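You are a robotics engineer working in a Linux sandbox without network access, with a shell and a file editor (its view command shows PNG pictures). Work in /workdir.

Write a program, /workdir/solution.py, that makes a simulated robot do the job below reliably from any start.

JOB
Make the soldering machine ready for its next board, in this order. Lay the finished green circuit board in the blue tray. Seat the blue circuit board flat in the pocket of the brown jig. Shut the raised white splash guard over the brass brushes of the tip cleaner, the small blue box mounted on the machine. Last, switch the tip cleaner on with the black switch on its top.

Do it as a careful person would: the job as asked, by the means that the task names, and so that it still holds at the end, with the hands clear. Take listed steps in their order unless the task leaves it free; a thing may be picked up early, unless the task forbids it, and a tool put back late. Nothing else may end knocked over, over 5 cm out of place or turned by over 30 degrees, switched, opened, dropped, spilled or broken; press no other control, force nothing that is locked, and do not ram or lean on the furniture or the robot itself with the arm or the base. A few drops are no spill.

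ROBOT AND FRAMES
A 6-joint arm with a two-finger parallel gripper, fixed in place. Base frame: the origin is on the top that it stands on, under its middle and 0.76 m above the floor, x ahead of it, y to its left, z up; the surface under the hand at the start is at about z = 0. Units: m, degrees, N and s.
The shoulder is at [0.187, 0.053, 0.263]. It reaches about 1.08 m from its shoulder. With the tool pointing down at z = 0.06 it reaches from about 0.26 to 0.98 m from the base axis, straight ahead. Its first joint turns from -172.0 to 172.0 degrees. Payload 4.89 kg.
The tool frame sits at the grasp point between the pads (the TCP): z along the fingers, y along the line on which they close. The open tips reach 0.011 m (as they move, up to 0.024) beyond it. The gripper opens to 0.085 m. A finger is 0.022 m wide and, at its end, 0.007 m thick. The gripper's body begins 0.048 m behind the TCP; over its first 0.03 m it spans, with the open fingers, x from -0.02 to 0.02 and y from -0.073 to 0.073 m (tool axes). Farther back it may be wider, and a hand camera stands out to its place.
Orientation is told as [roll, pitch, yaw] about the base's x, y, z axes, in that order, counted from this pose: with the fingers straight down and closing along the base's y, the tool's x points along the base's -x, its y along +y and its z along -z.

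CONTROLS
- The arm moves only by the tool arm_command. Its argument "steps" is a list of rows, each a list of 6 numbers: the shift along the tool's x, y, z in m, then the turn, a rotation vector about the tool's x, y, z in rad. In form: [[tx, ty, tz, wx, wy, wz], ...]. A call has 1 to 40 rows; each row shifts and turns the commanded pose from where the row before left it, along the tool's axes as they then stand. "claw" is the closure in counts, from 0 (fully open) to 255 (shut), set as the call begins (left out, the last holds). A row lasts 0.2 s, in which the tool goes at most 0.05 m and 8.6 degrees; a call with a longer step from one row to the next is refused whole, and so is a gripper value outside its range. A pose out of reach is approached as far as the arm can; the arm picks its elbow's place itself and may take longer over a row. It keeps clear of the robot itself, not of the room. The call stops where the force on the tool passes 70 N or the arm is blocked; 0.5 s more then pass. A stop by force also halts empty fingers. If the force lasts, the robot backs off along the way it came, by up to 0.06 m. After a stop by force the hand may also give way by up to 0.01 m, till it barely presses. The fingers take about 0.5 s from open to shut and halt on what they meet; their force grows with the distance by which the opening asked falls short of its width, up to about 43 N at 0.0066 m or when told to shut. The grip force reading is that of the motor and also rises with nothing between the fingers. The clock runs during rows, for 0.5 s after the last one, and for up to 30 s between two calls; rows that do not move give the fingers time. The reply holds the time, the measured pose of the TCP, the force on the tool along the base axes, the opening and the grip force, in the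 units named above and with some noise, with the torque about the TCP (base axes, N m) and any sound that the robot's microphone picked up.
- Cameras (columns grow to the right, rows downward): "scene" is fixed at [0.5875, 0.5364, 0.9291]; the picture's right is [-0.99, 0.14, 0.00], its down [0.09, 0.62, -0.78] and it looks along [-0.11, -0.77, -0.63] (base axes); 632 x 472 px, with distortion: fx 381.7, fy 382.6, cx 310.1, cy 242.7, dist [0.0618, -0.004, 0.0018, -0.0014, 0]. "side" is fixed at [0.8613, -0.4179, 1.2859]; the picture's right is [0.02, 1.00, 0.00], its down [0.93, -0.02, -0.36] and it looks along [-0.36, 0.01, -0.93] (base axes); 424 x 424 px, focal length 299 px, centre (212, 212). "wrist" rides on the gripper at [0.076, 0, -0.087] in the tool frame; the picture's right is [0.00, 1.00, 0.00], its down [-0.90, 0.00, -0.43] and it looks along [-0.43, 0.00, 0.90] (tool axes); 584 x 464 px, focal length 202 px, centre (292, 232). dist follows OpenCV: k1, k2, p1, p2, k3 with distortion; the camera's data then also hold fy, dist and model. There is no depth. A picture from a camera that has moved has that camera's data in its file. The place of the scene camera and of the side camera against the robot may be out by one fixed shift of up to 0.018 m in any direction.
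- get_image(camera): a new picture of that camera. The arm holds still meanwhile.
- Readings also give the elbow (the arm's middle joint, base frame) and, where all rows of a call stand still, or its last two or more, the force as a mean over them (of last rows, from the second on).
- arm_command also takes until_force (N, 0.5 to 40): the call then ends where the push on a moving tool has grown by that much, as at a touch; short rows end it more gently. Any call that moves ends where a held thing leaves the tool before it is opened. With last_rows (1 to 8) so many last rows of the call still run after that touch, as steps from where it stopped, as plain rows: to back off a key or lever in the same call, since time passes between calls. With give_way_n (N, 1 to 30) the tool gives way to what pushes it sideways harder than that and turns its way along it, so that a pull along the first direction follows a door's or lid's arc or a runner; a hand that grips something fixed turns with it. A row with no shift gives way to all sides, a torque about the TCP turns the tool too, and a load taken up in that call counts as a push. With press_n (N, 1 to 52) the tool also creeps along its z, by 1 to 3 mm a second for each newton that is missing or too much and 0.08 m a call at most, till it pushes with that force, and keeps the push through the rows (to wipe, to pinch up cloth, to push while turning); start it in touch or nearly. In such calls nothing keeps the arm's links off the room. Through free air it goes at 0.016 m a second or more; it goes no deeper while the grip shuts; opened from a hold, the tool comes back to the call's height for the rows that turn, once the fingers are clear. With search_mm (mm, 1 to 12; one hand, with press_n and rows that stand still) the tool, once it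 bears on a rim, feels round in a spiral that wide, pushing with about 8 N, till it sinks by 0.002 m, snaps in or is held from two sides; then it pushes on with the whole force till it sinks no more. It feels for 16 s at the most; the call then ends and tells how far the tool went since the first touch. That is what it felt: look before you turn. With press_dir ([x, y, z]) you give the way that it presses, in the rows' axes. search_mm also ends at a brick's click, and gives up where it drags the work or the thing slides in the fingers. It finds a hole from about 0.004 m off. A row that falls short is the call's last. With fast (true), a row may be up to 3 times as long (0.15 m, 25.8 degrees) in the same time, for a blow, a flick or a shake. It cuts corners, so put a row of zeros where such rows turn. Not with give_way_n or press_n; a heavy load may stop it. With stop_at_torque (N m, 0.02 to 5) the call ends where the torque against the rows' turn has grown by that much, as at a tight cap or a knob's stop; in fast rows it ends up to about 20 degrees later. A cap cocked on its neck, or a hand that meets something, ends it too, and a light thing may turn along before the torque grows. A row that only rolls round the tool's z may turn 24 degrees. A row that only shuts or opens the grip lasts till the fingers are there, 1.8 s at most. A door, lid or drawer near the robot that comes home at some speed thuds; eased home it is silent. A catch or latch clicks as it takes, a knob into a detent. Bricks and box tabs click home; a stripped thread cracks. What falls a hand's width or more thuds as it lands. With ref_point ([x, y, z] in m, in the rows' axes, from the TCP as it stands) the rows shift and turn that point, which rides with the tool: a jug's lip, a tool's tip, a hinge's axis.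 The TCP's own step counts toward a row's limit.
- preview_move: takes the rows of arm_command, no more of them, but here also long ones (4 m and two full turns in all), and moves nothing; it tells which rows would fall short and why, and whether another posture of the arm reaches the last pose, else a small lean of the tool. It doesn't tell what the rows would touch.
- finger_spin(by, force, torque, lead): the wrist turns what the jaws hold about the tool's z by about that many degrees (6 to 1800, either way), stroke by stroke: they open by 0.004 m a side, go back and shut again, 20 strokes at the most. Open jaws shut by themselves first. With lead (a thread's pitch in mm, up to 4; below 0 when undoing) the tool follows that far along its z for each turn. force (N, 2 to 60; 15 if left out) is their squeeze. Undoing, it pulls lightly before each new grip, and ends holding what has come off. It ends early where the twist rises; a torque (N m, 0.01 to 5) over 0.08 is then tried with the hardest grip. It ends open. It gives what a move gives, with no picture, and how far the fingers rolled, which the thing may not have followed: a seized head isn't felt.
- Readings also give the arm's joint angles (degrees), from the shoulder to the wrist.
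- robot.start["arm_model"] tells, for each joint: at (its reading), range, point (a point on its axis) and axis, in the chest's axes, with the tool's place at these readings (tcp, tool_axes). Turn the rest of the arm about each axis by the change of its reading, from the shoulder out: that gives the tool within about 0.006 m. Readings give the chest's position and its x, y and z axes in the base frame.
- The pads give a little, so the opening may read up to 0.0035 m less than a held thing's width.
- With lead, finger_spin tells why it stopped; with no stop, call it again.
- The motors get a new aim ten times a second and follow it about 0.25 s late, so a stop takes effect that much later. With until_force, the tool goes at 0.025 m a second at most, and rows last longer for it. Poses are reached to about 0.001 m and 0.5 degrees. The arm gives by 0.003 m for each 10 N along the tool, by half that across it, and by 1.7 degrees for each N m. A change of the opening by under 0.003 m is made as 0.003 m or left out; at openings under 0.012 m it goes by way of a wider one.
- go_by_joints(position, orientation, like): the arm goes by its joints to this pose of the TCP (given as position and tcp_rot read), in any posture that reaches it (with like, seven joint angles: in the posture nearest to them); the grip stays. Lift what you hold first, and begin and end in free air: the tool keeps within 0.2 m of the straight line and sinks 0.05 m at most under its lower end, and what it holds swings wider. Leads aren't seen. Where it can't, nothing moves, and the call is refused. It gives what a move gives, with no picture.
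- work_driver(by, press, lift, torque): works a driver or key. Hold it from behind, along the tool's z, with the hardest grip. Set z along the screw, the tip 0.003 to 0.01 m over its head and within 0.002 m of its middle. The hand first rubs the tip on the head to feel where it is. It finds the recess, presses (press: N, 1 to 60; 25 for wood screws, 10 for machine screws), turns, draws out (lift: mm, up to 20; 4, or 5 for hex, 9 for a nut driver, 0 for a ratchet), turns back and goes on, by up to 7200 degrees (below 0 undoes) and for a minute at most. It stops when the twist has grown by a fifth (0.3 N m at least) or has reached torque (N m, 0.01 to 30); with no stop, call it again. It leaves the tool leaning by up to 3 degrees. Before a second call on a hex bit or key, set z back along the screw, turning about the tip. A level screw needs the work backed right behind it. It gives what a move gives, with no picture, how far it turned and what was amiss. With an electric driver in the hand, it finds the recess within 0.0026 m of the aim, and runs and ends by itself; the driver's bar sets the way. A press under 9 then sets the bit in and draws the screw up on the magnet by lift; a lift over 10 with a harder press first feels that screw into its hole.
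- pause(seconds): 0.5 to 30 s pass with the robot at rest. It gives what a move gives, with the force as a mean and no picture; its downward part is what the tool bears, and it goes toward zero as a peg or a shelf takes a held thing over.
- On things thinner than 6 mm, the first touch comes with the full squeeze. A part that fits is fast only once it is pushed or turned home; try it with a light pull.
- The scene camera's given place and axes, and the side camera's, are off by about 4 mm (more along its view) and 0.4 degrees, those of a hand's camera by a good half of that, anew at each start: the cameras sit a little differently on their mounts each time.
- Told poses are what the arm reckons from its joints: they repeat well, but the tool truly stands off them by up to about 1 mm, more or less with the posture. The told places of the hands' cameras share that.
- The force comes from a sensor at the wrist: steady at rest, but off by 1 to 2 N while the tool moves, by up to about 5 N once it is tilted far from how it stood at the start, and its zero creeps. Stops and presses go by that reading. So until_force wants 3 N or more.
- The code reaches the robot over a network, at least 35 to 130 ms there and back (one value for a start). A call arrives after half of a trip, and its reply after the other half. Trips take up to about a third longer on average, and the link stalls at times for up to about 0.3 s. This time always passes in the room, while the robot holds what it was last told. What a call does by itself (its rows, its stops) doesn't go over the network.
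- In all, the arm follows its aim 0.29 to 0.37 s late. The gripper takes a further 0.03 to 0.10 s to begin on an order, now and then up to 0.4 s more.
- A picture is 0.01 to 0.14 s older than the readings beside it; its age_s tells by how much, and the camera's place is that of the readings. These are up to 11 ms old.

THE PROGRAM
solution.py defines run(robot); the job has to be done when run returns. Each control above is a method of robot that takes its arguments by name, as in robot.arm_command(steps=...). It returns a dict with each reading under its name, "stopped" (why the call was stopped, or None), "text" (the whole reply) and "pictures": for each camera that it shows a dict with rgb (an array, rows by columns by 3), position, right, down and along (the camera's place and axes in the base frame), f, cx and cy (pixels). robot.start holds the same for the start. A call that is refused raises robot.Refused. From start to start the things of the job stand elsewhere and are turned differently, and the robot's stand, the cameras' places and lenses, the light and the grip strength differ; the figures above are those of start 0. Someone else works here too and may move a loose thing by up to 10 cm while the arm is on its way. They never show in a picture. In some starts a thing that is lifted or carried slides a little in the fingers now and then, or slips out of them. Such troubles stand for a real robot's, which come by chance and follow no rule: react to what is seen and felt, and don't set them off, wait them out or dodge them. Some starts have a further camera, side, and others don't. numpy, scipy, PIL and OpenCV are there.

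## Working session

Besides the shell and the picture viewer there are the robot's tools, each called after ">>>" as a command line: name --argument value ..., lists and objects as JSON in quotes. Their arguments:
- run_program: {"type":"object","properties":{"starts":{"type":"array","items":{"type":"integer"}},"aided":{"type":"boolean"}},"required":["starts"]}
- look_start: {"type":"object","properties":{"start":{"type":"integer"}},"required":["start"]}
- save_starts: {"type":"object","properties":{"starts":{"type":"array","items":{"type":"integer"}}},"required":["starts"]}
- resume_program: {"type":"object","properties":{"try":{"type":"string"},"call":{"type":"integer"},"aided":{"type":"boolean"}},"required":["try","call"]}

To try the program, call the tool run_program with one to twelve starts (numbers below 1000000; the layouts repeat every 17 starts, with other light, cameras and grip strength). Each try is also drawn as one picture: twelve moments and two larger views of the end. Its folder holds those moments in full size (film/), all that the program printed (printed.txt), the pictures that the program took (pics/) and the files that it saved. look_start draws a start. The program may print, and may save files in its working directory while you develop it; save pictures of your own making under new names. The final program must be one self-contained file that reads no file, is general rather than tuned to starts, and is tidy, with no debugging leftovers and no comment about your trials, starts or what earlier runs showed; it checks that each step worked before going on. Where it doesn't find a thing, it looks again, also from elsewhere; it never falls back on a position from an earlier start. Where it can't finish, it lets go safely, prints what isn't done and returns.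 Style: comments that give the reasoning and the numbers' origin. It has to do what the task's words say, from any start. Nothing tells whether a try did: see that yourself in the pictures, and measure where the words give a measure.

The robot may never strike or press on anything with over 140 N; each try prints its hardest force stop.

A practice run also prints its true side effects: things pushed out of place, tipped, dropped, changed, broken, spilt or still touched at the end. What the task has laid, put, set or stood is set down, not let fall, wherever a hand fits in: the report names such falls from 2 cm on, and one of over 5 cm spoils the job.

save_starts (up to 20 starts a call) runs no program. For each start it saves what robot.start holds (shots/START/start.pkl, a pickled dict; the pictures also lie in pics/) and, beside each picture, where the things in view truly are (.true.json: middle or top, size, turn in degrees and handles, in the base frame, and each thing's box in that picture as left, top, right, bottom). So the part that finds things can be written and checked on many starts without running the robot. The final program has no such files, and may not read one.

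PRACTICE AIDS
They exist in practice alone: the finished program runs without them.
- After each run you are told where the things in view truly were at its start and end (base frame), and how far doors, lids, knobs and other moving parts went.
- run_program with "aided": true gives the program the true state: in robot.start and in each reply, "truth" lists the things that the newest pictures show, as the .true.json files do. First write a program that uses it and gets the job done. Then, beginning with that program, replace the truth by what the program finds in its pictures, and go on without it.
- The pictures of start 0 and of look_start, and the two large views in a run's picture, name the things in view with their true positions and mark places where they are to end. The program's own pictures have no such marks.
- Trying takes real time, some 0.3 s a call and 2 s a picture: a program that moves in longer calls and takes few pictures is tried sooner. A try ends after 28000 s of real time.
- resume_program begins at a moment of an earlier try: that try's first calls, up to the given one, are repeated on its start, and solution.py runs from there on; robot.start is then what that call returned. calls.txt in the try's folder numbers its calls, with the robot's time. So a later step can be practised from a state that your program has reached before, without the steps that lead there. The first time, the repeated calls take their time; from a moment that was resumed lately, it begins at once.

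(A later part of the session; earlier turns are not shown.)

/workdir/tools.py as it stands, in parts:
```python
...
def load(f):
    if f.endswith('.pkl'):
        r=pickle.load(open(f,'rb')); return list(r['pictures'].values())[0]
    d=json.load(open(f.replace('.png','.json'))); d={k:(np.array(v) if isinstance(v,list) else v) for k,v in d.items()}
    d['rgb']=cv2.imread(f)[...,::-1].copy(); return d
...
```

```bash
cd /workdir && sed -n 1,420p src/e_job.py
```

```text
# ---------------------------------------------------------------- the job

# A board is held by its thin edges, so it should lie as deep between the pads as it can:
# the tips, 15.3 mm past the TCP at that opening, go to 0.5 mm over its feet.
FINGER_REACH, GRIP_DEPTH = 0.0153, 0.010
TILTS = np.array([0, 6, -6, 12, -12, 18, -18]) * DEG  # of the hand round its closing line, where room is short


class Slipped(Trouble):
    """The board has left the fingers."""


def lifted(pose, by):
    return pose[0] + by * UP, pose[1]


def backed(pose, by):
    return pose[0] - by * pose[1][:, 2], pose[1]


def half_turns(axes):
    """Boards, jig and tray look the same turned half round."""
    return [axes, axes @ turn(np.pi * UP)]


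def apart(pose, other):
    """The level distance between two poses, and the turn between them, half turns aside."""
    return np.linalg.norm((pose[0] - other[0])[:2]), abs(wrap(heading(pose[1]) - heading(other[1]), np.pi))


def compartment(tray, x, tilt):
    """A board's pose in the tray: lengthwise, which leaves 10 mm of room beside each finger."""
    place = at_height(to_base(tray, (x, 0, 0)), TRAY_FLOOR + BOARD_HEIGHT + BOARD_HALF[1] * abs(np.sin(tilt)))
    return place, tray[1] @ turn(np.pi / 2 * UP) @ turn((tilt, 0, 0))


def grips(board, slide=0.0, tilt=0.0):
    """The two tool poses for a grip across a board's 72 mm, slid along it and tilted round the closing line."""
    height = FINGER_REACH * np.cos(tilt) + SHUT_TIPS[0] * abs(np.sin(tilt)) - GRIP_DEPTH
    place, axes = to_base(board, (0, slide, height)), board[1] @ turn((tilt, 0, 0))
    return [(place, side @ tool(np.pi / 2)) for side in half_turns(axes)]


def spot(view, thing, middle, reach, heights):
    """The thing's pose near middle, or None; and the likeliest place for another look, or None."""
    likeliest = (0.3, None)
    for group in heights:
        score, pose = max((search(view, thing, at_height(middle, height), reach, 0.003)[0] for height in group),
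                          key=lambda found: found[0])
        LOG('  spot', thing.name, round(float(score), 2), np.round(pose[0], 3))
        if score > 0.55:  # true places score 0.7 to 0.9, the end of a longer thing about 0.5
            if thing in (GREEN, BLUE) and on_its_back(view, thing, pose):
                return (pose[0], pose[1] @ DOWN), pose[0]
            found = fit([view], thing, pose, LEVEL)
            LOG('    fit', np.round(found.pose[0], 4), round(heading(found.pose[1])/DEG, 1), round(found.match, 2))
            if found.match > 0.45 and found.pose[0][2] > max(0, pose[0][2] - 0.03):
                return found.pose, pose[0]
        likeliest = max(likeliest, (score, pose[0]), key=lambda found: found[0])
    return None, likeliest[1]


def measure_board(view, board, middle, reach):
    """A board's full pose from a close view, or None.

    It may lean on something or have swivelled in the fingers. A fit finds its way
    from about 8 degrees off, so ever steeper planes are tried until one fits well.
    """
    best_match, best = 0.6, None
    for steepness, ways in ((0, 1), (12, 6), (24, 10), (36, 12), (48, 14)):
        leans = [steepness * DEG * turn(2 * np.pi * way / ways * UP)[0] for way in range(ways)]
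        guesses = [search(view, board, middle, reach, 0.003, lean=lean)[0] for lean in leans]
        for score, guess in sorted(guesses, key=lambda found: -found[0])[:4]:
            if score > 0.35:
                outline = fit([view], board, guess, ANY_WAY)
                rings = fit_rings(view, outline.pose, ANY_WAY)  # glare can hide them
                match = outline.match + 0.3 * (rings is not None)
                LOG('  board', steepness, round(float(score), 2), round(outline.match, 2), np.round(outline.pose[0], 4), rings and (np.round(rings[0], 4), np.round(Rotation.from_matrix(rings[1]).as_euler('xyz', degrees=True), 2)))
                if match > best_match and outline.pose[0][2] > max(0, middle[2] - 0.04):
                    best_match, best = match, rings or outline.pose
        if best_match > 0.9:
            break
    if best is not None and slant(best[1]) < 1.5 * DEG:  # no more than the noise: level is the better guess
        level = (best[0], turn(heading(best[1]) * UP))
        best = fit_rings(view, level, LEVEL) or level
    return best


class Job:
    def __init__(self, robot):
        self.robot = robot
        self.arm = Arm(robot)
        self.casts = {name: colour_cast(picture) for name, picture in robot.start["pictures"].items()}
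        self.mount = np.zeros(7)
        self.jig = self.cleaner = None
        self.held = None  # the held board's pose in the tool frame
        self.blocked = []  # places where the fingers met something beside a board

    # ---- looking

    def view(self, camera="wrist"):
        if camera == "wrist":  # the arm lags and the picture is old: let both catch up
            self.arm.read(self.robot.pause(seconds=0.5))
            self.check_move(False)
        picture = self.robot.get_image(camera=camera)["pictures"][camera]
        SAVE(picture, camera, self)
        if camera != "wrist":
            return View(picture, self.casts[camera])
        view = View(picture, self.casts[camera], self.mount)
        for part in hand_parts(self.arm.width):
            view.hide(to_base(self.arm.pose, part))
        return view

    def view_past_board(self):
        view = self.view()
        if self.held is not None:
            view.hide(to_base(self.held_pose(), BOARD_CORNERS))
        return view

    def look_over(self, place):
        """Take the wrist camera high over a place, to see some 0.2 m round it."""
        out = place[:2] - self.arm.hub[:2]
        azimuth = np.arctan2(out[1], out[0])
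        # The picture is widest sideways, so that side covers what the arm cannot reach over.
        radius = np.clip(np.linalg.norm(out), 0.36, 0.72)
        middle = np.r_[self.arm.hub[:2] + radius * out / np.linalg.norm(out), np.clip(place[2] + 0.23, 0.32, 0.44)]
        ahead = 0.045 if self.held is None else 0.12  # of the fingers, or of the board between them
        poses = [(middle - ahead * axes[:, 0], axes) for axes in (tool(azimuth + s * np.pi / 2) for s in (1, -1))]
        last = self.arm.posture(self.arm.aim)[2]
        self.travel(min(poses, key=lambda pose: abs(self.arm.posture(pose)[2] - last)))
        return self.view_past_board()

    def likely_places(self, thing, views, heights):
        """Up to three places that these views suggest, those that most agree on first."""
        found = [(score, pose[0]) for view in views for height in heights
                 for score, pose in search(view, thing, (0.4, 0.0, height), 0.9, 0.007, 2)
                 if score > 0.35 and 0.2 < np.linalg.norm((pose[0] - self.arm.hub)[:2]) < 1.0]
        support = [sum(score ** 2 for score, other in found if np.linalg.norm(other - place) < 0.06)
                   for _, place in found]
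        places = []
        for index in np.argsort(support)[::-1]:
            if all(np.linalg.norm((found[index][1] - place)[:2]) > 0.1 for place in places):
                places.append(found[index][1])
        return places[:3]

    def places(self, thing, near):
        """Places to look for a thing: where it was, where the cameras see it, then all round."""
        if near is not None:
            yield near
        heights = [thing.height] if near is None or thing not in (GREEN, BLUE) else [0.01, 0.135, 0.2]
        yield from self.likely_places(thing, [self.view(camera) for camera in self.casts], heights)
        for azimuth in np.array([0, 35, 70, -35, -70]) * DEG:
            view = self.look_over(self.arm.hub + (0.55 * np.cos(azimuth), 0.55 * np.sin(azimuth), 0))
            yield from self.likely_places(thing, [view], heights)

    def find(self, thing, near=None):
        """Look, from one place after another, until the wrist camera has the thing's outline."""
        heights = [[thing.height], [BOARD_HEIGHT, *REST_HEIGHTS]] if thing in (GREEN, BLUE) else [[thing.height]]
        for place in self.places(thing, near):
            for _ in range(2):
                pose, likeliest = spot(self.look_over(place), thing, place, 0.2, heights)
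                if pose is not None and not (thing is BLUE and self.on_cleaner(pose)):
                    return pose
                if likeliest is None or np.linalg.norm((likeliest - place)[:2]) < 0.04:
                    break
                place = likeliest
        raise Trouble(f"the {thing.name} is nowhere to be seen")

    def on_cleaner(self, pose):
        return np.linalg.norm(to_own(self.jig, pose[0]) - CLEANER_FROM_JIG) < 0.08

    def survey(self):
        """Find the jig, and from views all round it, how the wrist camera sits on its mount."""
        for _ in range(3):
            jig = self.find(JIG, None if self.jig is None else self.jig[0])
            self.jig = jig = (at_height(jig[0], JIG.height), jig[1])
            views = []
            azimuth, _, last = self.arm.posture(self.arm.aim)
            for share, height in zip((1, 1 / 3, -1 / 3, -1), (0.16, 0.08, 0.08, 0.08)):
                axes = tool(azimuth - np.copysign(125 * DEG, last) * share)
                self.travel((jig[0] - axes @ (0.03, 0, height), axes))
                views.append(self.view())
            found = fit(views, JIG, jig, LEVEL_AT_HEIGHT, find_mount=True)
            LOG('  survey', np.round(found.pose[0], 4), round(heading(found.pose[1])/DEG, 2), round(found.match, 2), np.round(found.mount*1e3, 1))
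            if found.match > 0.65:
                self.mount = found.mount
                # Of the jig's two like ends, Y is the one toward the robot, which works from the front.
                axes = max(half_turns(found.pose[1]), key=lambda axes: axes[:, 1] @ (self.arm.hub - jig[0]))
                self.jig = (found.pose[0], axes)
                return
        raise Trouble("the views of the jig do not agree")

    # ---- moving

    def check_move(self, stopped):
        if self.held is not None and (self.arm.width < 0.067 or "left the tool" in str(self.arm.reply["stopped"])):
            self.held = None
            raise Slipped("the board slipped out of the fingers")
        if stopped:
            raise Trouble("the hand met something on its way")

    def travel(self, pose, height=TRAVEL):
        """Go up to this height, over, and down to the pose; little shifts go straight."""
        aim, way = self.arm.aim, []
        if np.linalg.norm((pose[0] - aim[0])[:2]) > 0.02 or np.linalg.norm(turn_of(aim[1].T @ pose[1])) > 0.3:
            begin, end = (lifted(p, max(0, height - p[0][2])) for p in (aim, pose))
            way = [begin, begin, *self.arm.arc(begin, end), end, end]  # still rows, or the arm cuts the corners
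        self.check_move(self.arm.follow(way + [pose]))

    def carry(self, pose):
        """Take the held board to a pose, as low as it can go, so that a slip does least harm."""
        start, end = to_own(self.jig, [self.arm.aim[0], pose[0]])
        # The hand can turn at any height where it has 0.14 m to the machine and the robot's foot.
        free = [own[1] > 0.395 and np.linalg.norm((place - self.arm.hub)[:2]) > 0.36
                for own, place in ((start, self.arm.aim[0]), (end, pose[0]))]
        if all(free):
            self.travel(pose, SKIM)
        elif free[0] and end[1] < 0.2:
            # Climb between the two trays, then cross the machine's front over its table.
            gate = at_height(to_base(self.jig, (0.06, 0.42, 0)), SKIM)
            front = at_height(to_base(self.jig, (0.01, 0.29, 0)), OVER_JIG)
            self.travel((gate, pose[1]), SKIM)
            self.check_move(self.arm.follow([(front, pose[1]), lifted(pose, max(0, OVER_JIG - pose[0][2]))]))
        else:
            self.travel(pose, OVER_JIG if max(start[0], end[0]) < 0.15 else TRAVEL)

    def clearance(self, pose):
        """The least distance from the open hand to what stands 1 cm or more higher than its fingertips."""
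        points = to_base(pose, OPEN_HAND)
        boxes = [(to_own(self.jig, points), box) for box in MACHINE_BOXES] + [(points, STAND_BOX)]
        return min((np.maximum(low - own, own - high).max(1).min()
                    for own, (low, high) in boxes if high[2] > own[:, 2].min() + 0.01), default=1.0)

    def room(self, pose):
        """The hand's clearance, up to 3 cm, less a little for a cramped arm and 1 m if it is out of reach."""
        _, bend, last = self.arm.posture(pose)
        reached = self.arm.reaches(pose) and self.arm.reaches(lifted(pose, 0.06))
        return min(self.clearance(pose), 0.03) - 0.2 * max(0, bend - 154 * DEG) - 0.0005 * abs(last) - (not reached)

    def roomiest(self, choices):
        """Of (pose, cost, ...) choices, the one with the most room less its cost."""
        best = max(choices, key=lambda choice: self.room(choice[0]) - choice[1])
        if self.room(best[0]) < 0:
            raise Trouble("there is no room for the hand")
        return best

    # ---- boards

    def grasp_for(self, pose):
        """The tool's pose for gripping this board, or None if there is no room.

        The middle comes first: held off it, a board that slides will swivel as well.
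        """
        for slide, tilt in product((0, 0.015, -0.015, 0.028, -0.028), TILTS):
            grasp = max(grips(pose, slide, tilt), key=self.room)
            untried = all(np.linalg.norm(grasp[0] - place) > 0.008 for place in self.blocked)
            if self.room(grasp) > 0.004 and untried and slant(grasp[1] @ DOWN) < 35 * DEG:
                return grasp
        return None

    def make_room(self, pose):
        """Draw a board 4 cm toward where the hand has most room; leaning that way, it gets nearer to things."""
        def room_after(angle):
            return max(map(self.room, grips((pose[0] + 0.04 * turn(angle * UP)[:, 0], turn(heading(pose[1]) * UP)))))

        angle = max(np.arange(0, 360, 15) * DEG, key=room_after)
        way, side, _ = turn(angle * UP).T
        self.drag([((pose[0] + 0.01 * way, tool(angle + half, lean * side)), 0.02 * lean)
                   for half in (0, np.pi) for lean in np.array([0, 12, 24]) * DEG], 0.04 * way)

    def pick_up(self, board, pose):
        """Close in on the board, looking again at each stop in case it was moved; tells if it is held."""
        arm = self.arm
        if pose[1][2, 2] < 0:
            self.turn_over(self.find(board, pose[0]))
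            return False
        arm.grip(ROUND_BOARD)
        sure = False  # whether two looks in a row agree
        for _ in range(8):
            grasp = self.grasp_for(pose)
            if grasp is None and sure:
                self.make_room(pose)
                return False
            if grasp is not None:
                self.travel(backed(grasp, 0.065))
                if sure:
                    arm.go(backed(grasp, 0.017), 0.005, until_force=6)  # the tips are now 10 mm over the board
            seen = measure_board(self.look_over(pose[0]) if grasp is None else self.view(), board, pose[0], 0.12)
            if seen is None:
                break
            (shift, twist), pose = apart(seen, pose), seen
            if sure and shift < 0.004 and twist < 5 * DEG and self.close_on(grasp, pose):
                return True
            sure = shift < 0.01 and twist < 8 * DEG
        arm.rise(0.05)
        return False

    def close_on(self, grasp, pose):
        """Go the last way down, grip the board and lift it a little; tells if it is held."""
        arm = self.arm
        if arm.go(grasp, 0.002, until_force=5):
            self.blocked.append(grasp[0])
        else:
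            arm.grip(HOLD)
            if abs(arm.width - 0.072) < 0.004:
                self.held = (to_own(arm.pose, pose[0]), arm.pose[1].T @ pose[1])
                self.check_move(arm.rise(0.025, 0.012))
                return True
            arm.grip(ROUND_BOARD)
        arm.go(backed(arm.aim, 0.03), 0.01)
        return False

    def turn_over(self, pose):
        """Take a board that lies on its back by its connectors, stand it on the table and let it lie down.

        The hand grips it leaning 30 degrees one way and stands it up leaning 68 the other way:
        8 past upright, so the board tips against the palm and sinks as that draws back.
        """
        arm = self.arm
        if pose[1][2, 2] > 0:
            return
        pose = (pose[0], pose[1] @ DOWN)
        grasp = max((grip for tilt in (30, -30) for grip in grips(pose, 0, tilt * DEG) if grip[1][2, 0] < 0),
                    key=self.room)  # camera side down now, and so up later
        if self.room(grasp) < 0.004:
            self.make_room(pose)
            return
        arm.grip(OPEN)
        self.travel(lifted(grasp, 0.06))
        if arm.go(lifted(grasp, 0.015), 0.005, until_force=5) or arm.touch_down(0.04, 3):
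            arm.rise(0.006)  # the tips lengthen by 5 mm as they close
            arm.grip(ON_CONNECTORS)
            arm.rise(0.04, 0.01)
        if 0.055 < arm.width < 0.076:
            stand = (to_base(self.jig, (-0.125, 0, 0.015)), tool(heading(self.jig[1]) + np.pi / 2, -68 * DEG * self.jig[1][:, 0]))
            self.travel(lifted(stand, 0.025), TRAVEL + BOARD_HALF[1])
            arm.rise(-0.045, 0.003, until_force=4)
            arm.grip(OPEN)
            arm.go(backed(arm.aim, 0.09), 0.003)
        arm.rise(0.06, claw=OPEN)

    def measure_held(self, board):
        """Renew the board's pose in the hand, since it may slide; gives the view past it."""
        view = self.view()
        pose = measure_board(view, board, self.held_pose()[0], 0.04)
        if pose is not None:
            self.held = (to_own(self.arm.pose, pose[0]), self.arm.pose[1].T @ pose[1])
            LOG('  held', np.round(self.held[0]*1e3, 1), np.round(Rotation.from_matrix(self.held[1] @ DOWN).as_euler('xyz', degrees=True), 1))
        view.hide(to_base(self.held_pose(), BOARD_CORNERS))
        return view

    def holding_at(self, pose):
        """The tool's poses that bring the held board to this pose, either way round.

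        The hand leans to level a board that has swivelled, but only so far that its camera stays over the TCP.
        """
        turns = [yaw_and_lean(axes @ self.held[1].T) for axes in half_turns(pose[1])]
        tools = [tool(yaw, lean / max(1, np.linalg.norm(lean) / (25 * DEG))) for yaw, lean in turns]
        return [(pose[0] - axes @ self.held[0], axes) for axes in tools]

    def held_pose(self):
        return to_base(self.arm.pose, self.held[0]), self.arm.pose[1] @ self.held[1]

    def nearest_holding(self, pose):
        return max(self.holding_at(pose), key=lambda held: held[1][:, 0] @ self.arm.aim[1][:, 0])

    def release(self):
        self.arm.grip(OFF_BOARD)
        self.held = None
        self.arm.rise(0.012, 0.004)
        self.arm.rise(0.05, claw=OPEN)

    def drag(self, touches, shift, twist=0.0):
        """Slide a board under two fingertips, whose rubber grips better than its feet.

        touches: the choices of (place on the board with the tool's axes, cost).
        """
        arm = self.arm
        touch = self.roomiest([(backed(pose, 0.022), cost) for pose, cost in touches])[0]  # the tips' reach
        arm.grip(TWO_TIPS)
        self.travel(lifted(touch, 0.04))
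        if arm.go(lifted(touch, 0.012), 0.01, until_force=5) or arm.touch_down(0.024, 3):
            arm.go((arm.aim[0] + shift, turn(twist * UP) @ arm.aim[1]), max(np.linalg.norm(shift) / 20, 0.0005), press_n=4)
        arm.rise(0.012, 0.004)
        arm.rise(0.04, claw=OPEN)

    def find_tray(self, tray=None):
        place, axes = self.find(TRAY, tray and tray[0])
        return at_height(place, TRAY.height), axes

    def lay_in_tray(self, tray):
        """Set the held green board down on the floor of a compartment; gives the tray's pose."""
        arm = self.arm
        touches = 0
        for _ in range(6):
            # The middle one is best. Near the robot's foot, a tilt gives the reach: one end lands first.
            pose, _, *slot = self.roomiest([(pose, 0.3 * abs(x) + 0.04 * abs(tilt), x, tilt)
                                            for x, tilt in product(COMPARTMENTS, TILTS)
                                            for pose in self.holding_at(compartment(tray, x, tilt))])
            self.carry(lifted(pose, 0.06))
            found = fit([self.measure_held(GREEN)], TRAY, tray, LEVEL_AT_HEIGHT)
            LOG('  tray', np.round(found.pose[0], 4), round(heading(found.pose[1])/DEG, 2), round(found.match, 2), f'{slot[0]}/{slot[1]/DEG:.0f}/{arm.posture(arm.pose)[1]/DEG:.0f}')
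            if found.match < 0.5 or apart(found.pose, tray)[0] > 0.008:
                tray = self.find_tray(tray)
                continue
            tray = found.pose
            pose = self.nearest_holding(compartment(tray, *slot))
            touched = arm.go(lifted(pose, 0.014), 0.005, until_force=6) or arm.touch_down(0.024, 3)
            self.check_move(False)
            touches += touched
            gap = to_base(self.held_pose(), BOARD_CORNERS)[:, 2].min() - BOARD_HEIGHT - TRAY_FLOOR
            LOG('  tray touch', touched, round(gap, 4))
            # The rim would stop it 9 mm over the floor. If it keeps stopping short, it needs a new grip.
            if touched and (gap < 0.005 or touches == 3):
                self.release()
                return tray
        raise Trouble("the green board does not come down on the tray's floor")

    def lies_in_tray(self, pose, tray):
        corners = to_own(tray, to_base(pose, BOARD_CORNERS))
```

```bash
cd /workdir && sed -n 420,700p src/e_job.py; cat src/x2.py src/z_debug.py; cat summ.py drops.py; ls runs | tail -30
```

```text
        corners = to_own(tray, to_base(pose, BOARD_CORNERS))
        return (abs(corners[:, :2]) < TRAY.half).all() and slant(pose[1]) < 4 * DEG and pose[0][2] < 0.018

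    def green_to_tray(self):
        tray = self.find_tray()
        near = None
        for _ in range(10):
            pose = self.find(GREEN, near)
            near = pose[0]
            try:
                if not self.pick_up(GREEN, pose):
                    continue
                tray = self.lay_in_tray(tray)
            except Slipped:
                near = self.after_slip()
                continue
            near = at_height(self.arm.pose[0], TRAY_FLOOR + BOARD_HEIGHT)
            pose = measure_board(self.view(), GREEN, near, 0.05)
            tray = self.find_tray(tray)
            if pose is not None and self.lies_in_tray(pose, tray):
                return
        raise Trouble("the green board is not in the tray")

    def after_slip(self):
        """Open the hand and let the board come to rest; gives the place to look first."""
        LOG('SLIPPED', np.round(to_own(self.jig, self.arm.pose[0]), 3))
        self.arm.rise(0.03)
        self.arm.grip(OPEN)
        self.arm.read(self.robot.pause(seconds=1.0))
        return at_height(self.arm.pose[0], min(self.arm.pose[0][2], GREEN.height))

    def overhang(self, pose):
        """By how much the board's worst corner is outside the pocket's opening; below 0 it fits."""
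        corners = abs(to_own(self.jig, to_base(pose, BOARD_CORNERS))[:, :2])
        return (corners - BOARD_HALF - POCKET_PLAY).max()

    def over_pocket(self):
        return self.roomiest([(pose, 0) for pose in self.holding_at(lifted(self.jig, 0.028))])[0]

    def seat_in_jig(self):
        """Bring the held blue board over the pocket until the fingertips rest on its walls, and let go.

        The fingers don't fit into the pocket, so the board sinks the last 11 mm by itself.
        It has 1 mm of play, about what the arm's moves scatter by: so board and jig are
        measured in one picture and the hand comes down anew until they line up.
        """
        arm = self.arm
        self.carry(self.over_pocket())
        down, tries = False, 0
        for _ in range(20):
            found = fit([self.measure_held(BLUE)], JIG, self.jig, LEVEL, reaches=(4, 2))
            LOG('  jig', np.round(found.pose[0], 4), round(heading(found.pose[1])/DEG, 2), round(found.match, 2))
            if found.match < 0.4 or apart(found.pose, self.jig)[0] > 0.003:
                jig = self.find(JIG, self.jig[0])
                self.jig = (jig[0], max(half_turns(jig[1]), key=lambda axes: axes[:, 1] @ self.jig[1][:, 1]))
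                self.travel(self.over_pocket())
                down = False
                continue
            self.jig = found.pose
            board = self.held_pose()
            LOG('  rel', np.round(to_own(self.jig, board[0])*1e3, 2), round(wrap(heading(board[1])-heading(self.jig[1]), np.pi)/DEG, 2), 'overhang', round(self.overhang(board)*1e3, 2), down)
            if down and self.overhang(board) < -0.0006 + 0.00005 * tries:
                self.release()
                return
            if down:
                tries += 1
                self.check_move(arm.rise(0.009))
            down = (arm.go(self.nearest_holding(lifted(self.jig, 0.019)), 0.005, until_force=8)
                    or arm.go(self.nearest_holding(lifted(self.jig, -0.005)), 0.0015, until_force=3))
            self.check_move(False)
        raise Trouble("the blue board does not line up with the pocket")

    def is_seated(self, pose):
        """With one edge on a wall, a board leans by 2 degrees and its middle is 1.6 mm higher."""
        corners = to_own(self.jig, to_base(pose, BOARD_CORNERS))
        LOG('  seated?', np.round(corners*1e3, 1).tolist())
        return self.overhang(pose) < 0.0005 and corners[:, 2].max() < SEATED + 0.0017

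    def settle_in_jig(self):
        """Look at a board that lies on the jig, and ease it into the pocket; tells whether it is seated."""
        for attempt in range(6):
            self.travel(self.roomiest([((self.jig[0] + axes @ (0, -0.015, 0.06), axes @ tool(np.pi / 2)), 0)
                                       for axes in half_turns(self.jig[1])])[0], OVER_JIG)
            view = self.view()
            pose = fit_rings(view, lifted(self.jig, SEATED), ANY_WAY) or measure_board(view, BLUE, self.jig[0], 0.06)
            if pose is None or apart(pose, self.jig)[0] > 0.03 or apart(pose, self.jig)[1] > 35 * DEG:
                return False
            view.hide(to_base(pose, BOARD_CORNERS))
            self.jig = fit([view], JIG, self.jig, LEVEL_AT_HEIGHT, reaches=(2,)).pose
            if self.is_seated(pose):
                return True
            # Aim past the middle, more each time: the fingers give, and the pocket's wall stops the board.
            shift = at_height(self.jig[0] - pose[0], 0)
            shift *= 1 + (0.001 + 0.0005 * attempt) / np.linalg.norm(shift)
            self.drag([((pose[0], tool(heading(pose[1]) + side * np.pi / 2)), 0) for side in (1, -1)],
                      shift, wrap(heading(self.jig[1]) - heading(pose[1]), np.pi))
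        return False

    def blue_to_jig(self):
        near = None
        for _ in range(10):
            pose = self.find(BLUE, near)
            near = pose[0]
            try:
                if not self.pick_up(BLUE, pose):
                    continue
                self.seat_in_jig()
                near = self.jig[0]
            except Slipped:
                near = self.after_slip()
            if np.linalg.norm((near - self.jig[0])[:2]) < 0.1 and self.settle_in_jig():
                return
        raise Trouble("the blue board is not seated")

    # ---- the tip cleaner

    def cleaner_axes(self, cleaner):
        """The tool's axes for guard and switch.

        The fingers lean away from the machine's front, which gives the reach, and toward X,
        so that their end slopes more than the rocker (12 degrees) and presses one half only.
        Their narrow side faces the way that the guard swings.
        """
        places = to_base(cleaner, [HINGE + (0, -0.025, 0.14), SWITCH_PLACE + (0, 0, 0.06), (-0.04, 0.08, 0.16)])
        for twist in np.array([0, 20, -20, 40, -40]) * DEG:
            for lean in np.arange(25, 46, 2.5) * DEG:
                along = cleaner[1] @ (0.6 * np.sin(lean), -0.8 * np.sin(lean), -np.cos(lean))
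                back = np.cross(along, cleaner[1][:, 0])
                back /= np.linalg.norm(back)
                axes = np.c_[back, np.cross(along, back), along] @ turn(twist * UP)
                if all(self.arm.reaches((place, axes)) for place in places):
                    return axes
        raise Trouble("the tip cleaner is out of reach")

    def view_cleaner(self, shift=(0, 0, 0)):
        """From in front of the guard and 7 cm over it, the camera looks down on the cleaner."""
        self.travel((to_base(self.cleaner, np.add((-0.04, 0.08, 0.16), shift)), self.cleaner_axes(self.cleaner)))
        return self.view()

    def find_cleaner(self):
        self.cleaner = (to_base(self.jig, CLEANER_FROM_JIG), self.jig[1])
        self.arm.rise(max(0, 0.40 - self.arm.aim[0][2]), 0.045)  # over the raised guard's 0.345
        for shift in ((0, 0, 0), (0, 0.05, 0), (0.04, 0.1, 0.03)):
            view = self.view_cleaner(shift)
            score, (place, _) = search(view, CLEANER, self.cleaner[0], 0.14, 0.002)[0]
            found = fit([view], CLEANER, (place, self.cleaner[1]), LEVEL_AT_HEIGHT)
            LOG('  cleaner', round(float(score), 2), round(found.match, 2), np.round(to_own(self.jig, found.pose[0])*1e3, 1))
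            if score > 0.5 and found.match > 0.45:
                self.cleaner = found.pose
                return
        raise Trouble("the tip cleaner is nowhere to be seen")

    def patch(self, view, xs, ys, z):
        """The pixels of a level rectangle given in the cleaner's axes."""
        x, y = np.meshgrid(np.arange(*xs, 0.001), np.arange(*ys, 0.001))
        return view.project(to_base(self.cleaner, np.dstack([x, y, np.full_like(x, z)])))

    def shut_guard(self):
        """Reach behind the guard with shut fingers, lead it round its hinge and feel it lie flat."""
        arm = self.arm
        self.find_cleaner()
        arm.grip(SHUT)
        axes = self.cleaner_axes(self.cleaner)

        def edge_at(y, z):
            """The pose with the fingers' leading edge at this place from the hinge."""
            return to_base(self.cleaner, HINGE + (0, y, z)) - axes @ (SHUT_TIPS * (-1, 0, 1)), axes

        for _ in range(3):
            self.check_move(arm.go(edge_at(0.06, 0.12)))
            self.check_move(arm.go(edge_at(-0.025, 0.115), 0.03))
            self.check_move(arm.go(edge_at(-0.025, 0.072), 0.005, until_force=8))
            # The edge runs 72 mm from the hinge, and 2 mm off the guard's plane for its thickness.
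            angles = np.arange(100, 9, -5) * DEG + 0.002 / 0.072
            arm.follow([edge_at(0.072 * np.cos(a), 0.072 * np.sin(a)) for a in angles], 0.005, until_force=12)
            touched = arm.touch_down(0.022, 4)
            height = arm.pose[0][2] - edge_at(0.072, 0)[0][2]
            arm.rise(0.05)
            view = self.view_cleaner()
            plate = view.sample(view.ratios, self.patch(view, (-0.086, -0.067), (-0.035, 0.008), 0.006))
            white = (abs(plate).max(2) < 0.2).mean()  # the brass under it has b near -0.7
            LOG('  guard', touched, round(height, 4), round(white, 2))
            if touched and height < 0.008 and white > 0.8:
                return
        raise Trouble("the splash guard does not lie shut")

    def find_rocker(self):
        """The place between the rocker's marks, in the cleaner's axes, from a view beside the fingers."""
        axes = self.cleaner_axes(self.cleaner)
        for shift in ((-0.015, 0.04, 0.055), (-0.005, 0.05, 0.065), (-0.03, 0.035, 0.05)):
            self.check_move(self.arm.go((to_base(self.cleaner, SWITCH_PLACE + shift), axes), 0.03))
            likeness, place = rocker_marks(self.view(), (to_base(self.cleaner, SWITCH_PLACE), self.cleaner[1]))
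            LOG('  rocker', round(float(likeness), 2), np.round(place*1e3, 2))
            if likeness > 0.6:
                return SWITCH_PLACE + place
        raise Trouble("the switch is nowhere to be seen")

    def switch_on(self):
        """Press the rocker's raised half, marked I, with the fingers' lowest corner.

        The rocker's pivot lies 5 mm under its top. So a straight push would jam by friction,
        and the push slants outward instead; and as it tips, its marks move 2.2 mm that way.
        """
        arm = self.arm
        axes = self.cleaner_axes(self.cleaner)
        corner = min((axes @ (SHUT_TIPS * (x, y, 1)) for x in (1, -1) for y in (1, -1)), key=lambda c: c[2])
        push = self.cleaner[1] @ (-0.5, 0, -0.87)
        off = self.find_rocker()
        for x, y, force in ((-0.0055, 0, 7), (-0.004, -0.0015, 10), (-0.007, 0.0015, 10)):  # it tips at 3.5 N
            place = to_base(self.cleaner, off + (x, y, 0)) - corner
            self.check_move(arm.follow([(place - 0.03 * push, axes), (place - 0.007 * push, axes)], 0.015))
            arm.go((place + 0.014 * push, axes), 0.0012, until_force=force)
            arm.rise(0.03)
            if self.find_rocker()[0] < off[0] - 0.0012:
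                return
        raise Trouble("the switch does not stay on")

    def withdraw(self):
        """Set down what is still held, where it can rest, and lift the hand clear."""
        arm = self.arm
        if self.held is not None:
            arm.rise(-arm.aim[0][2], 0.004, until_force=4)
            self.release()
        arm.rise(max(0, 0.42 - arm.aim[0][2]), 0.04)


def run(robot):
    job = Job(robot)
    steps = [("measure the machine", job.survey),
             ("lay the green board in the blue tray", job.green_to_tray),
             ("seat the blue board in the jig", job.blue_to_jig),
             ("shut the splash guard", job.shut_guard),
             ("switch the tip cleaner on", job.switch_on),
             ("take the hand away", job.withdraw)]
    for index, (name, step) in enumerate(steps):
        try:
            step()
        except (Trouble, robot.Refused) as trouble:
            print(f"Stopped: {trouble}. Not done: {'; '.join(name for name, _ in steps[index:])}.")
            try:
                job.withdraw()
            except (Trouble, robot.Refused) as trouble:
                print(f"The hand could not withdraw: {trouble}.")
            return
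        print(f"Done: {name}.")

# test patch: lets go of the boards on their way
_follow = Arm.follow
_init = Job.__init__
_T = dict(job=None, left={'g': 2, 'b': 3}, rng=None, board='g')
def _i(self, robot):
    _init(self, robot); _T['job'] = self
    _T['rng'] = np.random.default_rng(int(robot.start['pictures']['scene']['rgb'].sum()) % 100000)
Job.__init__ = _i
_b = Job.blue_to_jig
def _bj(self):
    _T['board'] = 'b'; _b(self)
Job.blue_to_jig = _bj
def _f(self, poses, step=0.045, **o):
    job, rng = _T['job'], _T['rng']
    if job is not None and job.held is not None and _T['left'][_T['board']] > 0 and not o:
        dense, p = [], self.aim
        for q in poses:
            n = int(np.linalg.norm(q[0] - p[0]) / 0.04) + 1
            dense += [(p[0] + (q[0] - p[0]) * (i + 1) / n, q[1]) for i in range(n)]
            p = q
        own = to_own(job.jig, [d[0] for d in dense])
        ok = [i for i in range(1, len(dense) - 1) if 0.10 < own[i][1] < 0.33 and np.linalg.norm(own[i] - own[i - 1]) > 0.01
              or own[i][2] < -0.15 and 0.12 < own[i][0] < 0.40 and own[i][1] < 0.52]
        if ok:
            i = rng.choice(ok)
            _follow(self, dense[:i])
            _follow(self, dense[i:i + 2], claw=20)
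            LOG('DROP', _T['board'], np.round(own[i], 3))
            _T['left'][_T['board']] -= 1
            job.held = None
            raise Slipped('test')
    return _follow(self, poses, step, **o)
Arm.follow = _f
Job.shut_guard = Job.switch_on = lambda self: None

import pickle
_LOG = []
def LOG(*a):
    _LOG.append(' '.join(str(x) for x in a))
    open('log.txt', 'w').write('\n'.join(_LOG) + '\n')
_N = [0]
def SAVE(picture, camera, job):
    _N[0] += 1
    pickle.dump(dict(pictures={camera: picture}, pose=job.arm.pose, width=job.arm.width, mount=job.mount, cast=job.casts[camera], held=job.held, jig=job.jig), open(f'p{_N[0]:03d}.pkl', 'wb'))
    LOG(f'  pic {_N[0]} {camera} t={job.arm.reply["t"]}')
import sys,glob,re
for d in sorted(glob.glob(f'/workdir/runs/{sys.argv[1]}_start*'),key=lambda d:int(d.split('start')[1])):
    L=open(d+'/log.txt').read().split('\n')
    held=[re.search(r'held \[\s*(\S+)\s+(\S+)\s+(\S+?)\s*\]',l)[3] for l in L if l.startswith('  held')]
    g=lambda k:[l for l in L if l.startswith(k)]
    print(d.split('start')[1],'pics',len(g('  pic')),'held',' '.join(held),'| slips',[l[8:] for l in g('SLIP')],'| tray',[l.split()[-2] for l in g('  tray [')],
      '| over',[l.split()[-2] for l in g('  rel')],'| seat',[max(c[2] for c in eval(l[10:])) for l in g('  seated?')],'| cl',[l.split()[1:3] for l in g('  cleaner')],'| guard',[l.split()[2] for l in g('  guard')],'| rock',[l[9:] for l in g('  rocker')])
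import sys,glob,re
for d in sorted(glob.glob(f'/workdir/runs/{sys.argv[1]}_start*'),key=lambda d:int(d.split('start')[1])):
    L=open(d+'/log.txt').read().split('\n'); o=[]
    for l in L:
        if l.startswith('DROP'): o.append('\n   '+re.sub(r'\s+',' ',l))
        elif l.startswith('  pic') : o.append('.')
        elif l.startswith('   grip 140'): o.append('drag')
        elif l.startswith('   grip 110'): o.append('flip'+l.split()[2])
        elif l.startswith('   grip 75'): o.append('g'+l.split()[2])
        elif l.startswith('  tray touch'): o.append('T'+l.split()[-1])
        elif l.startswith('  tray ['): o.append(l.split()[-1])
        elif l.startswith('  seated'): o.append('S%.1f'%max(c[2] for c in eval(l[10:])))
        elif 'passed its limit' in l: o.append('BANG')
    print(d.split('start')[1],' '.join(o).replace('. .','..').replace('. .','..'))
016_start11
016_start12
016_start13
016_start14
016_start15
016_start16
016_start17
016_start18
016_start19
017_start14
017_start16
017_start18
017_start20
017_start21
017_start22
017_start23
017_start24
018_start25
018_start26
018_start27
018_start28
018_start30
018_start33
019_start27
020_start25
020_start26
020_start28
020_start32
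020_start35
020_start41
```

```bash
cd /workdir && python drops.py 020; ls runs/020_start32 runs/020_start32/film; tail -60 runs/020_start32/log.txt | cut -c1-200
```

```text
25 .................... g0.0717 
   DROP g [-0.025 0.14 0.033] ... g0.0721 
   DROP g [-0.068 0.194 0.033] ... g0.0721 . 0.0/6/153 T-0.0015 ........ g0.0717 
   DROP b [ 0.203 0.453 -0.162] ... g0.0721 
   DROP b [ 0.182 0.445 -0.162] ... g0.0721 
   DROP b [ 0.209 0.455 -0.162] ... g0.0721 ... S-1.1
26 .................. g0.0715 
   DROP g [-0.094 0.276 0.033] .. drag
28 .................. g0.072 
   DROP g [-0.13 0.294 0.033] .. drag .. drag .. drag ..... g0.0744 
   DROP g [-0.117 0.311 -0.035] ... g0.0716 . 0.0/12/152 .... g0.072 . 0.0/12/153 .... g0.072 . 0.087/0/139 ... g0.0716 . 0.0/12/152 .. 0.0/0/153 T-0.0 ........ g0.0716 
   DROP b [0.006 0.181 0.033] ...................................................... g0.0605 .................. g0.0605 .........
32 .................. g0.0717 
   DROP g [-0.064 0.295 0.033] ....... g0.0717 
   DROP g [-0.06 0.163 0.033] ... g0.0717 . 0.0/12/152 T-0.0036 ........ g0.0717 
   DROP b [0.004 0.108 0.033] .... g0.0717 
   DROP b [0.006 0.104 0.033] .... g0.0717 
   DROP b [0.005 0.103 0.033] .........
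35 .................. g0.0719 
   DROP g [-0.067 0.269 0.033] ..... g0.0719 . 0.0/6/153 T-0.0024 ........ g0.0716 
   DROP b [ 0.131 0.463 -0.162] ... g0.0719 
   DROP b [ 0.124 0.46 -0.162] ... g0.0719 
   DROP b [ 0.142 0.474 -0.162] ... g0.0719 ....... S-0.5
41 .................. g0.0716 
   DROP g [-0.083 0.324 0.033] .... g0.0721 
   DROP g [-0.078 0.299 -0.035] .... g0.0716 . 0.0/12/150 T-0.0038 ........ g0.0716 
   DROP b [ 0.197 0.496 -0.162] ... g0.0721 
   DROP b [ 0.168 0.471 -0.162] ..... g0.0721 
   DROP b [ 0.13 0.439 -0.162] ... g0.0721 ... S-1.2
runs/020_start32:
calls.txt
film
film.png
log.txt
p001.pkl
p002.pkl
p003.pkl
p004.pkl
p005.pkl
p006.pkl
p007.pkl
p008.pkl
p009.pkl
p010.pkl
p011.pkl
p012.pkl
p013.pkl
p014.pkl
p015.pkl
p016.pkl
p017.pkl
p018.pkl
p019.pkl
p020.pkl
p021.pkl
p022.pkl
p023.pkl
p024.pkl
p025.pkl
p026.pkl
p027.pkl
p028.pkl
p029.pkl
p030.pkl
p031.pkl
p032.pkl
p033.pkl
p034.pkl
p035.pkl
p036.pkl
p037.pkl
p038.pkl
p039.pkl
p040.pkl
p041.pkl
p042.pkl
p043.pkl
p044.pkl
p045.pkl
p046.pkl
p047.pkl
p048.pkl
p049.pkl
p050.pkl
p051.pkl
p052.pkl
p053.pkl
p054.pkl
pics
printed.txt
solution.py

runs/020_start32/film:
00_0s.png
01_16s.png
02_27s.png
03_50s.png
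04_74s.png
05_85s.png
06_108s.png
07_129s.png
08_162s.png
09_204s.png
10_240s.png
11_307s.png
  board 48 0.62 0.86 [0.6521 0.0014 0.1311] None
  board 48 0.62 0.61 [ 0.6836 -0.0322  0.1286] None
   move [ 0.6526 -0.0438  0.3613] [-0.2, 0.0, -89.8] err [ 0.4 -0.2  0.2] [ 0.2 -0.  -0.1]  [0.8, -0.1, -1.7] 0.0823 [] 286.9
  pic 52 wrist t=288.0
  board 0 0.7 0.82 [ 0.6867 -0.0343  0.1247] None
  board 12 0.69 0.83 [ 0.6867 -0.0343  0.1247] None
  board 12 0.69 0.73 [ 0.6827 -0.0278  0.136 ] None
  board 12 0.69 0.82 [ 0.6868 -0.0343  0.1247] None
  board 12 0.68 0.77 [ 0.689  -0.0367  0.1234] None
  board 24 0.69 0.79 [ 0.6829 -0.028   0.1348] None
  board 24 0.67 0.83 [ 0.6867 -0.0344  0.1247] None
  board 24 0.67 0.62 [ 0.6594 -0.0054  0.1274] None
  board 24 0.64 0.74 [ 0.6828 -0.0278  0.1356] None
  board 36 0.66 0.71 [ 6.552e-01 -2.000e-04  1.224e-01] None
  board 36 0.66 0.77 [ 0.6831 -0.028   0.1347] None
  board 36 0.65 0.77 [ 0.683  -0.0281  0.1339] None
  board 36 0.62 0.76 [ 0.6565 -0.0022  0.1275] None
  board 48 0.64 0.78 [ 0.6835 -0.0316  0.1355] None
  board 48 0.64 0.73 [ 0.6558 -0.0008  0.1208] None
  board 48 0.63 0.74 [ 0.683  -0.0279  0.1354] None
  board 48 0.62 0.78 [ 0.6835 -0.0315  0.1357] None
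   move [ 0.6835 -0.0796  0.3548] [0.2, 0.1, -93.0] err [-0.7 -0.3  0.1] [-0.2  0.1 -0.1]  [-0.2, 0.6, -0.4] 0.0823 [] 293.7
  pic 53 wrist t=294.8
  board 0 0.68 0.61 [ 0.6812 -0.0281  0.1258] None
  board 12 0.7 0.59 [ 0.6815 -0.0281  0.1244] None
  board 12 0.67 0.68 [ 0.6819 -0.0276  0.1179] None
  board 12 0.67 0.61 [ 0.6814 -0.0281  0.126 ] None
  board 12 0.66 0.66 [ 0.6786 -0.0258  0.1313] None
  board 24 0.7 0.6 [ 0.6815 -0.028   0.1241] None
  board 24 0.69 0.59 [ 0.6815 -0.028   0.1245] None
  board 24 0.65 0.63 [ 0.6785 -0.0258  0.1326] None
  board 24 0.64 0.63 [ 0.6781 -0.026   0.1378] None
  board 36 0.69 0.61 [ 0.6815 -0.0281  0.1253] None
  board 36 0.68 0.59 [ 0.6815 -0.0281  0.1253] None
  board 36 0.65 0.66 [ 0.678  -0.0259  0.1373] None
  board 36 0.62 0.83 [0.6564 0.0021 0.1432] None
  board 48 0.69 0.52 [ 0.688  -0.0342  0.1146] None
  board 48 0.61 0.84 [0.6563 0.0021 0.1429] None
  board 48 0.61 0.57 [ 0.684  -0.0307  0.1224] None
  board 48 0.61 0.66 [0.6524 0.0017 0.1364] None
   move [ 0.6565 -0.0432  0.3726] [0.2, 0.1, -89.9] err [ 0.1 -0.3 -0.3] [-0.2  0.1  0.1]  [0.0, 0.0, -0.9] 0.0823 [] 300.7
  pic 54 wrist t=301.8
  board 0 0.69 0.82 [ 0.6885 -0.0367  0.1211] None
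  board 12 0.71 0.68 [ 0.6745 -0.0068  0.1731] None
  board 12 0.7 0.82 [ 0.6886 -0.0368  0.1211] None
  board 12 0.7 0.76 [ 0.6762 -0.0141  0.1533] None
  board 12 0.69 0.84 [ 0.6885 -0.0367  0.1212] None
  board 24 0.69 0.72 [ 0.676  -0.0139  0.1545] None
  board 24 0.69 0.77 [ 0.6762 -0.0141  0.1533] None
  board 24 0.69 0.77 [ 0.6884 -0.0367  0.1211] None
  board 24 0.68 0.84 [ 0.6885 -0.0367  0.1215] None
  board 36 0.67 0.68 [ 0.6835 -0.0314  0.1247] None
  board 36 0.66 0.71 [ 0.655  -0.0007  0.1179] None
  board 36 0.66 0.84 [ 0.6593 -0.0065  0.1296] None
  board 36 0.64 0.72 [ 0.6845 -0.0325  0.1259] None
  board 48 0.65 0.67 [ 0.6834 -0.031   0.1262] None
  board 48 0.65 0.71 [ 0.655  -0.0007  0.1173] None
  board 48 0.64 0.76 [ 6.548e-01 -5.000e-04  1.178e-01] None
  board 48 0.62 0.7 [ 0.6838 -0.0329  0.1338] None
   move [ 0.6564 -0.0433  0.4204] [0.3, 0.1, -89.9] err [-0.1 -0.3  0.4] [-0.2  0.   0. ]  [-0.2, 0.7, -1.4] 0.0823 [] 306.6
```

```bash
cd /workdir && grep -n "DROP b" runs/020_start32/log.txt; awk '/DROP b \[0.005 0.103/{f=1} f' runs/020_start32/log.txt | grep -v "^  board" | cut -c1-170 | head -40; cat > /tmp/mont2.py <<'E'
import sys,pickle,cv2,numpy as np
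d=sys.argv[1]; ims=[]
for n in sys.argv[2:]:
    r=pickle.load(open(f'/workdir/runs/{d}/p{int(n):03d}.pkl','rb'))
    im=list(r['pictures'].values())[0]['rgb']
    im=cv2.resize(im,(584,464)); im=np.ascontiguousarray(im)
    cv2.putText(im,n,(5,20),0,0.7,(255,0,0),2); ims.append(im)
while len(ims)%2: ims.append(0*ims[0])
rows=[np.hstack(ims[i:i+2]) for i in range(0,len(ims),2)]
cv2.imwrite('/workdir/v/m.png',np.vstack(rows)[...,::-1])
E
python /tmp/mont2.py 020_start32 46 52
```

```text
133:DROP b [0.004 0.108 0.033]
158:DROP b [0.006 0.104 0.033]
183:DROP b [0.005 0.103 0.033]
DROP b [0.005 0.103 0.033]
SLIPPED [0.005 0.069 0.034]
   move [ 0.7157 -0.0534  0.2756] [0.1, 0.3, -44.7] err [0.  0.1 0.1] [-0.1 -0.   0. ]  [0.3, 0.0, -0.9] 0.0785 [] 245.8
   grip 0 0.0853 0.1 []
   move [ 0.7511 -0.0958  0.2718] [-0.3, 0.0, -45.1] err [ 0.7 -0.2 -0.2] [0.3 0.  0.2]  [0.2, 1.2, -0.5] 0.0853 [] 250.8
  pic 46 wrist t=251.9
   move [ 0.7118 -0.0982  0.4203] [0.2, -0.1, -94.6] err [-0.2  0.1 -0.2] [-0.2 -0.1 -0.1]  [0.1, 0.3, -0.9] 0.0853 [] 256.8
  pic 47 wrist t=257.9
  spot blue board 0.56 [ 0.674 -0.017  0.01 ]
    back? 0.0 1
    fit [ 0.6707 -0.0176  0.0306] 133.7 0.62
   grip 8 0.0823 0.1 []
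   move [ 0.6697 -0.0617  0.3202] [-0.2, -0.1, -92.1] err [0.3 0.9 0.2] [ 0.2 -0.1  0.4]  [0.3, 0.0, -0.6] 0.0823 [] 261.9
  pic 48 wrist t=263.1
   move [ 0.7031 -0.0731  0.3201] [0.1, 0.0, -92.6] err [-0.2 -0.2  0.1] [-0.1 -0.   0.1]  [-0.3, 0.2, -0.7] 0.0823 [] 268.0
  pic 49 wrist t=269.1
   move [ 0.6439 -0.0394  0.3573] [0.2, 0.0, -89.3] err [-0.1  0.   0. ] [-0.2  0.  -0.2]  [0.4, 0.1, -1.6] 0.0823 [] 274.2
  pic 50 wrist t=275.3
   move [ 0.6847 -0.0766  0.3586] [-0.2, -0.1, -92.9] err [ 0.4  0.2 -0.4] [ 0.2 -0.1 -0. ]  [-0.2, 0.1, -0.5] 0.0823 [] 280.6
  pic 51 wrist t=281.7
   move [ 0.6526 -0.0438  0.3613] [-0.2, 0.0, -89.8] err [ 0.4 -0.2  0.2] [ 0.2 -0.  -0.1]  [0.8, -0.1, -1.7] 0.0823 [] 286.9
  pic 52 wrist t=288.0
   move [ 0.6835 -0.0796  0.3548] [0.2, 0.1, -93.0] err [-0.7 -0.3  0.1] [-0.2  0.1 -0.1]  [-0.2, 0.6, -0.4] 0.0823 [] 293.7
  pic 53 wrist t=294.8
   move [ 0.6565 -0.0432  0.3726] [0.2, 0.1, -89.9] err [ 0.1 -0.3 -0.3] [-0.2  0.1  0.1]  [0.0, 0.0, -0.9] 0.0823 [] 300.7
  pic 54 wrist t=301.8
   move [ 0.6564 -0.0433  0.4204] [0.3, 0.1, -89.9] err [-0.1 -0.3  0.4] [-0.2  0.   0. ]  [-0.2, 0.7, -1.4] 0.0823 [] 306.6
```

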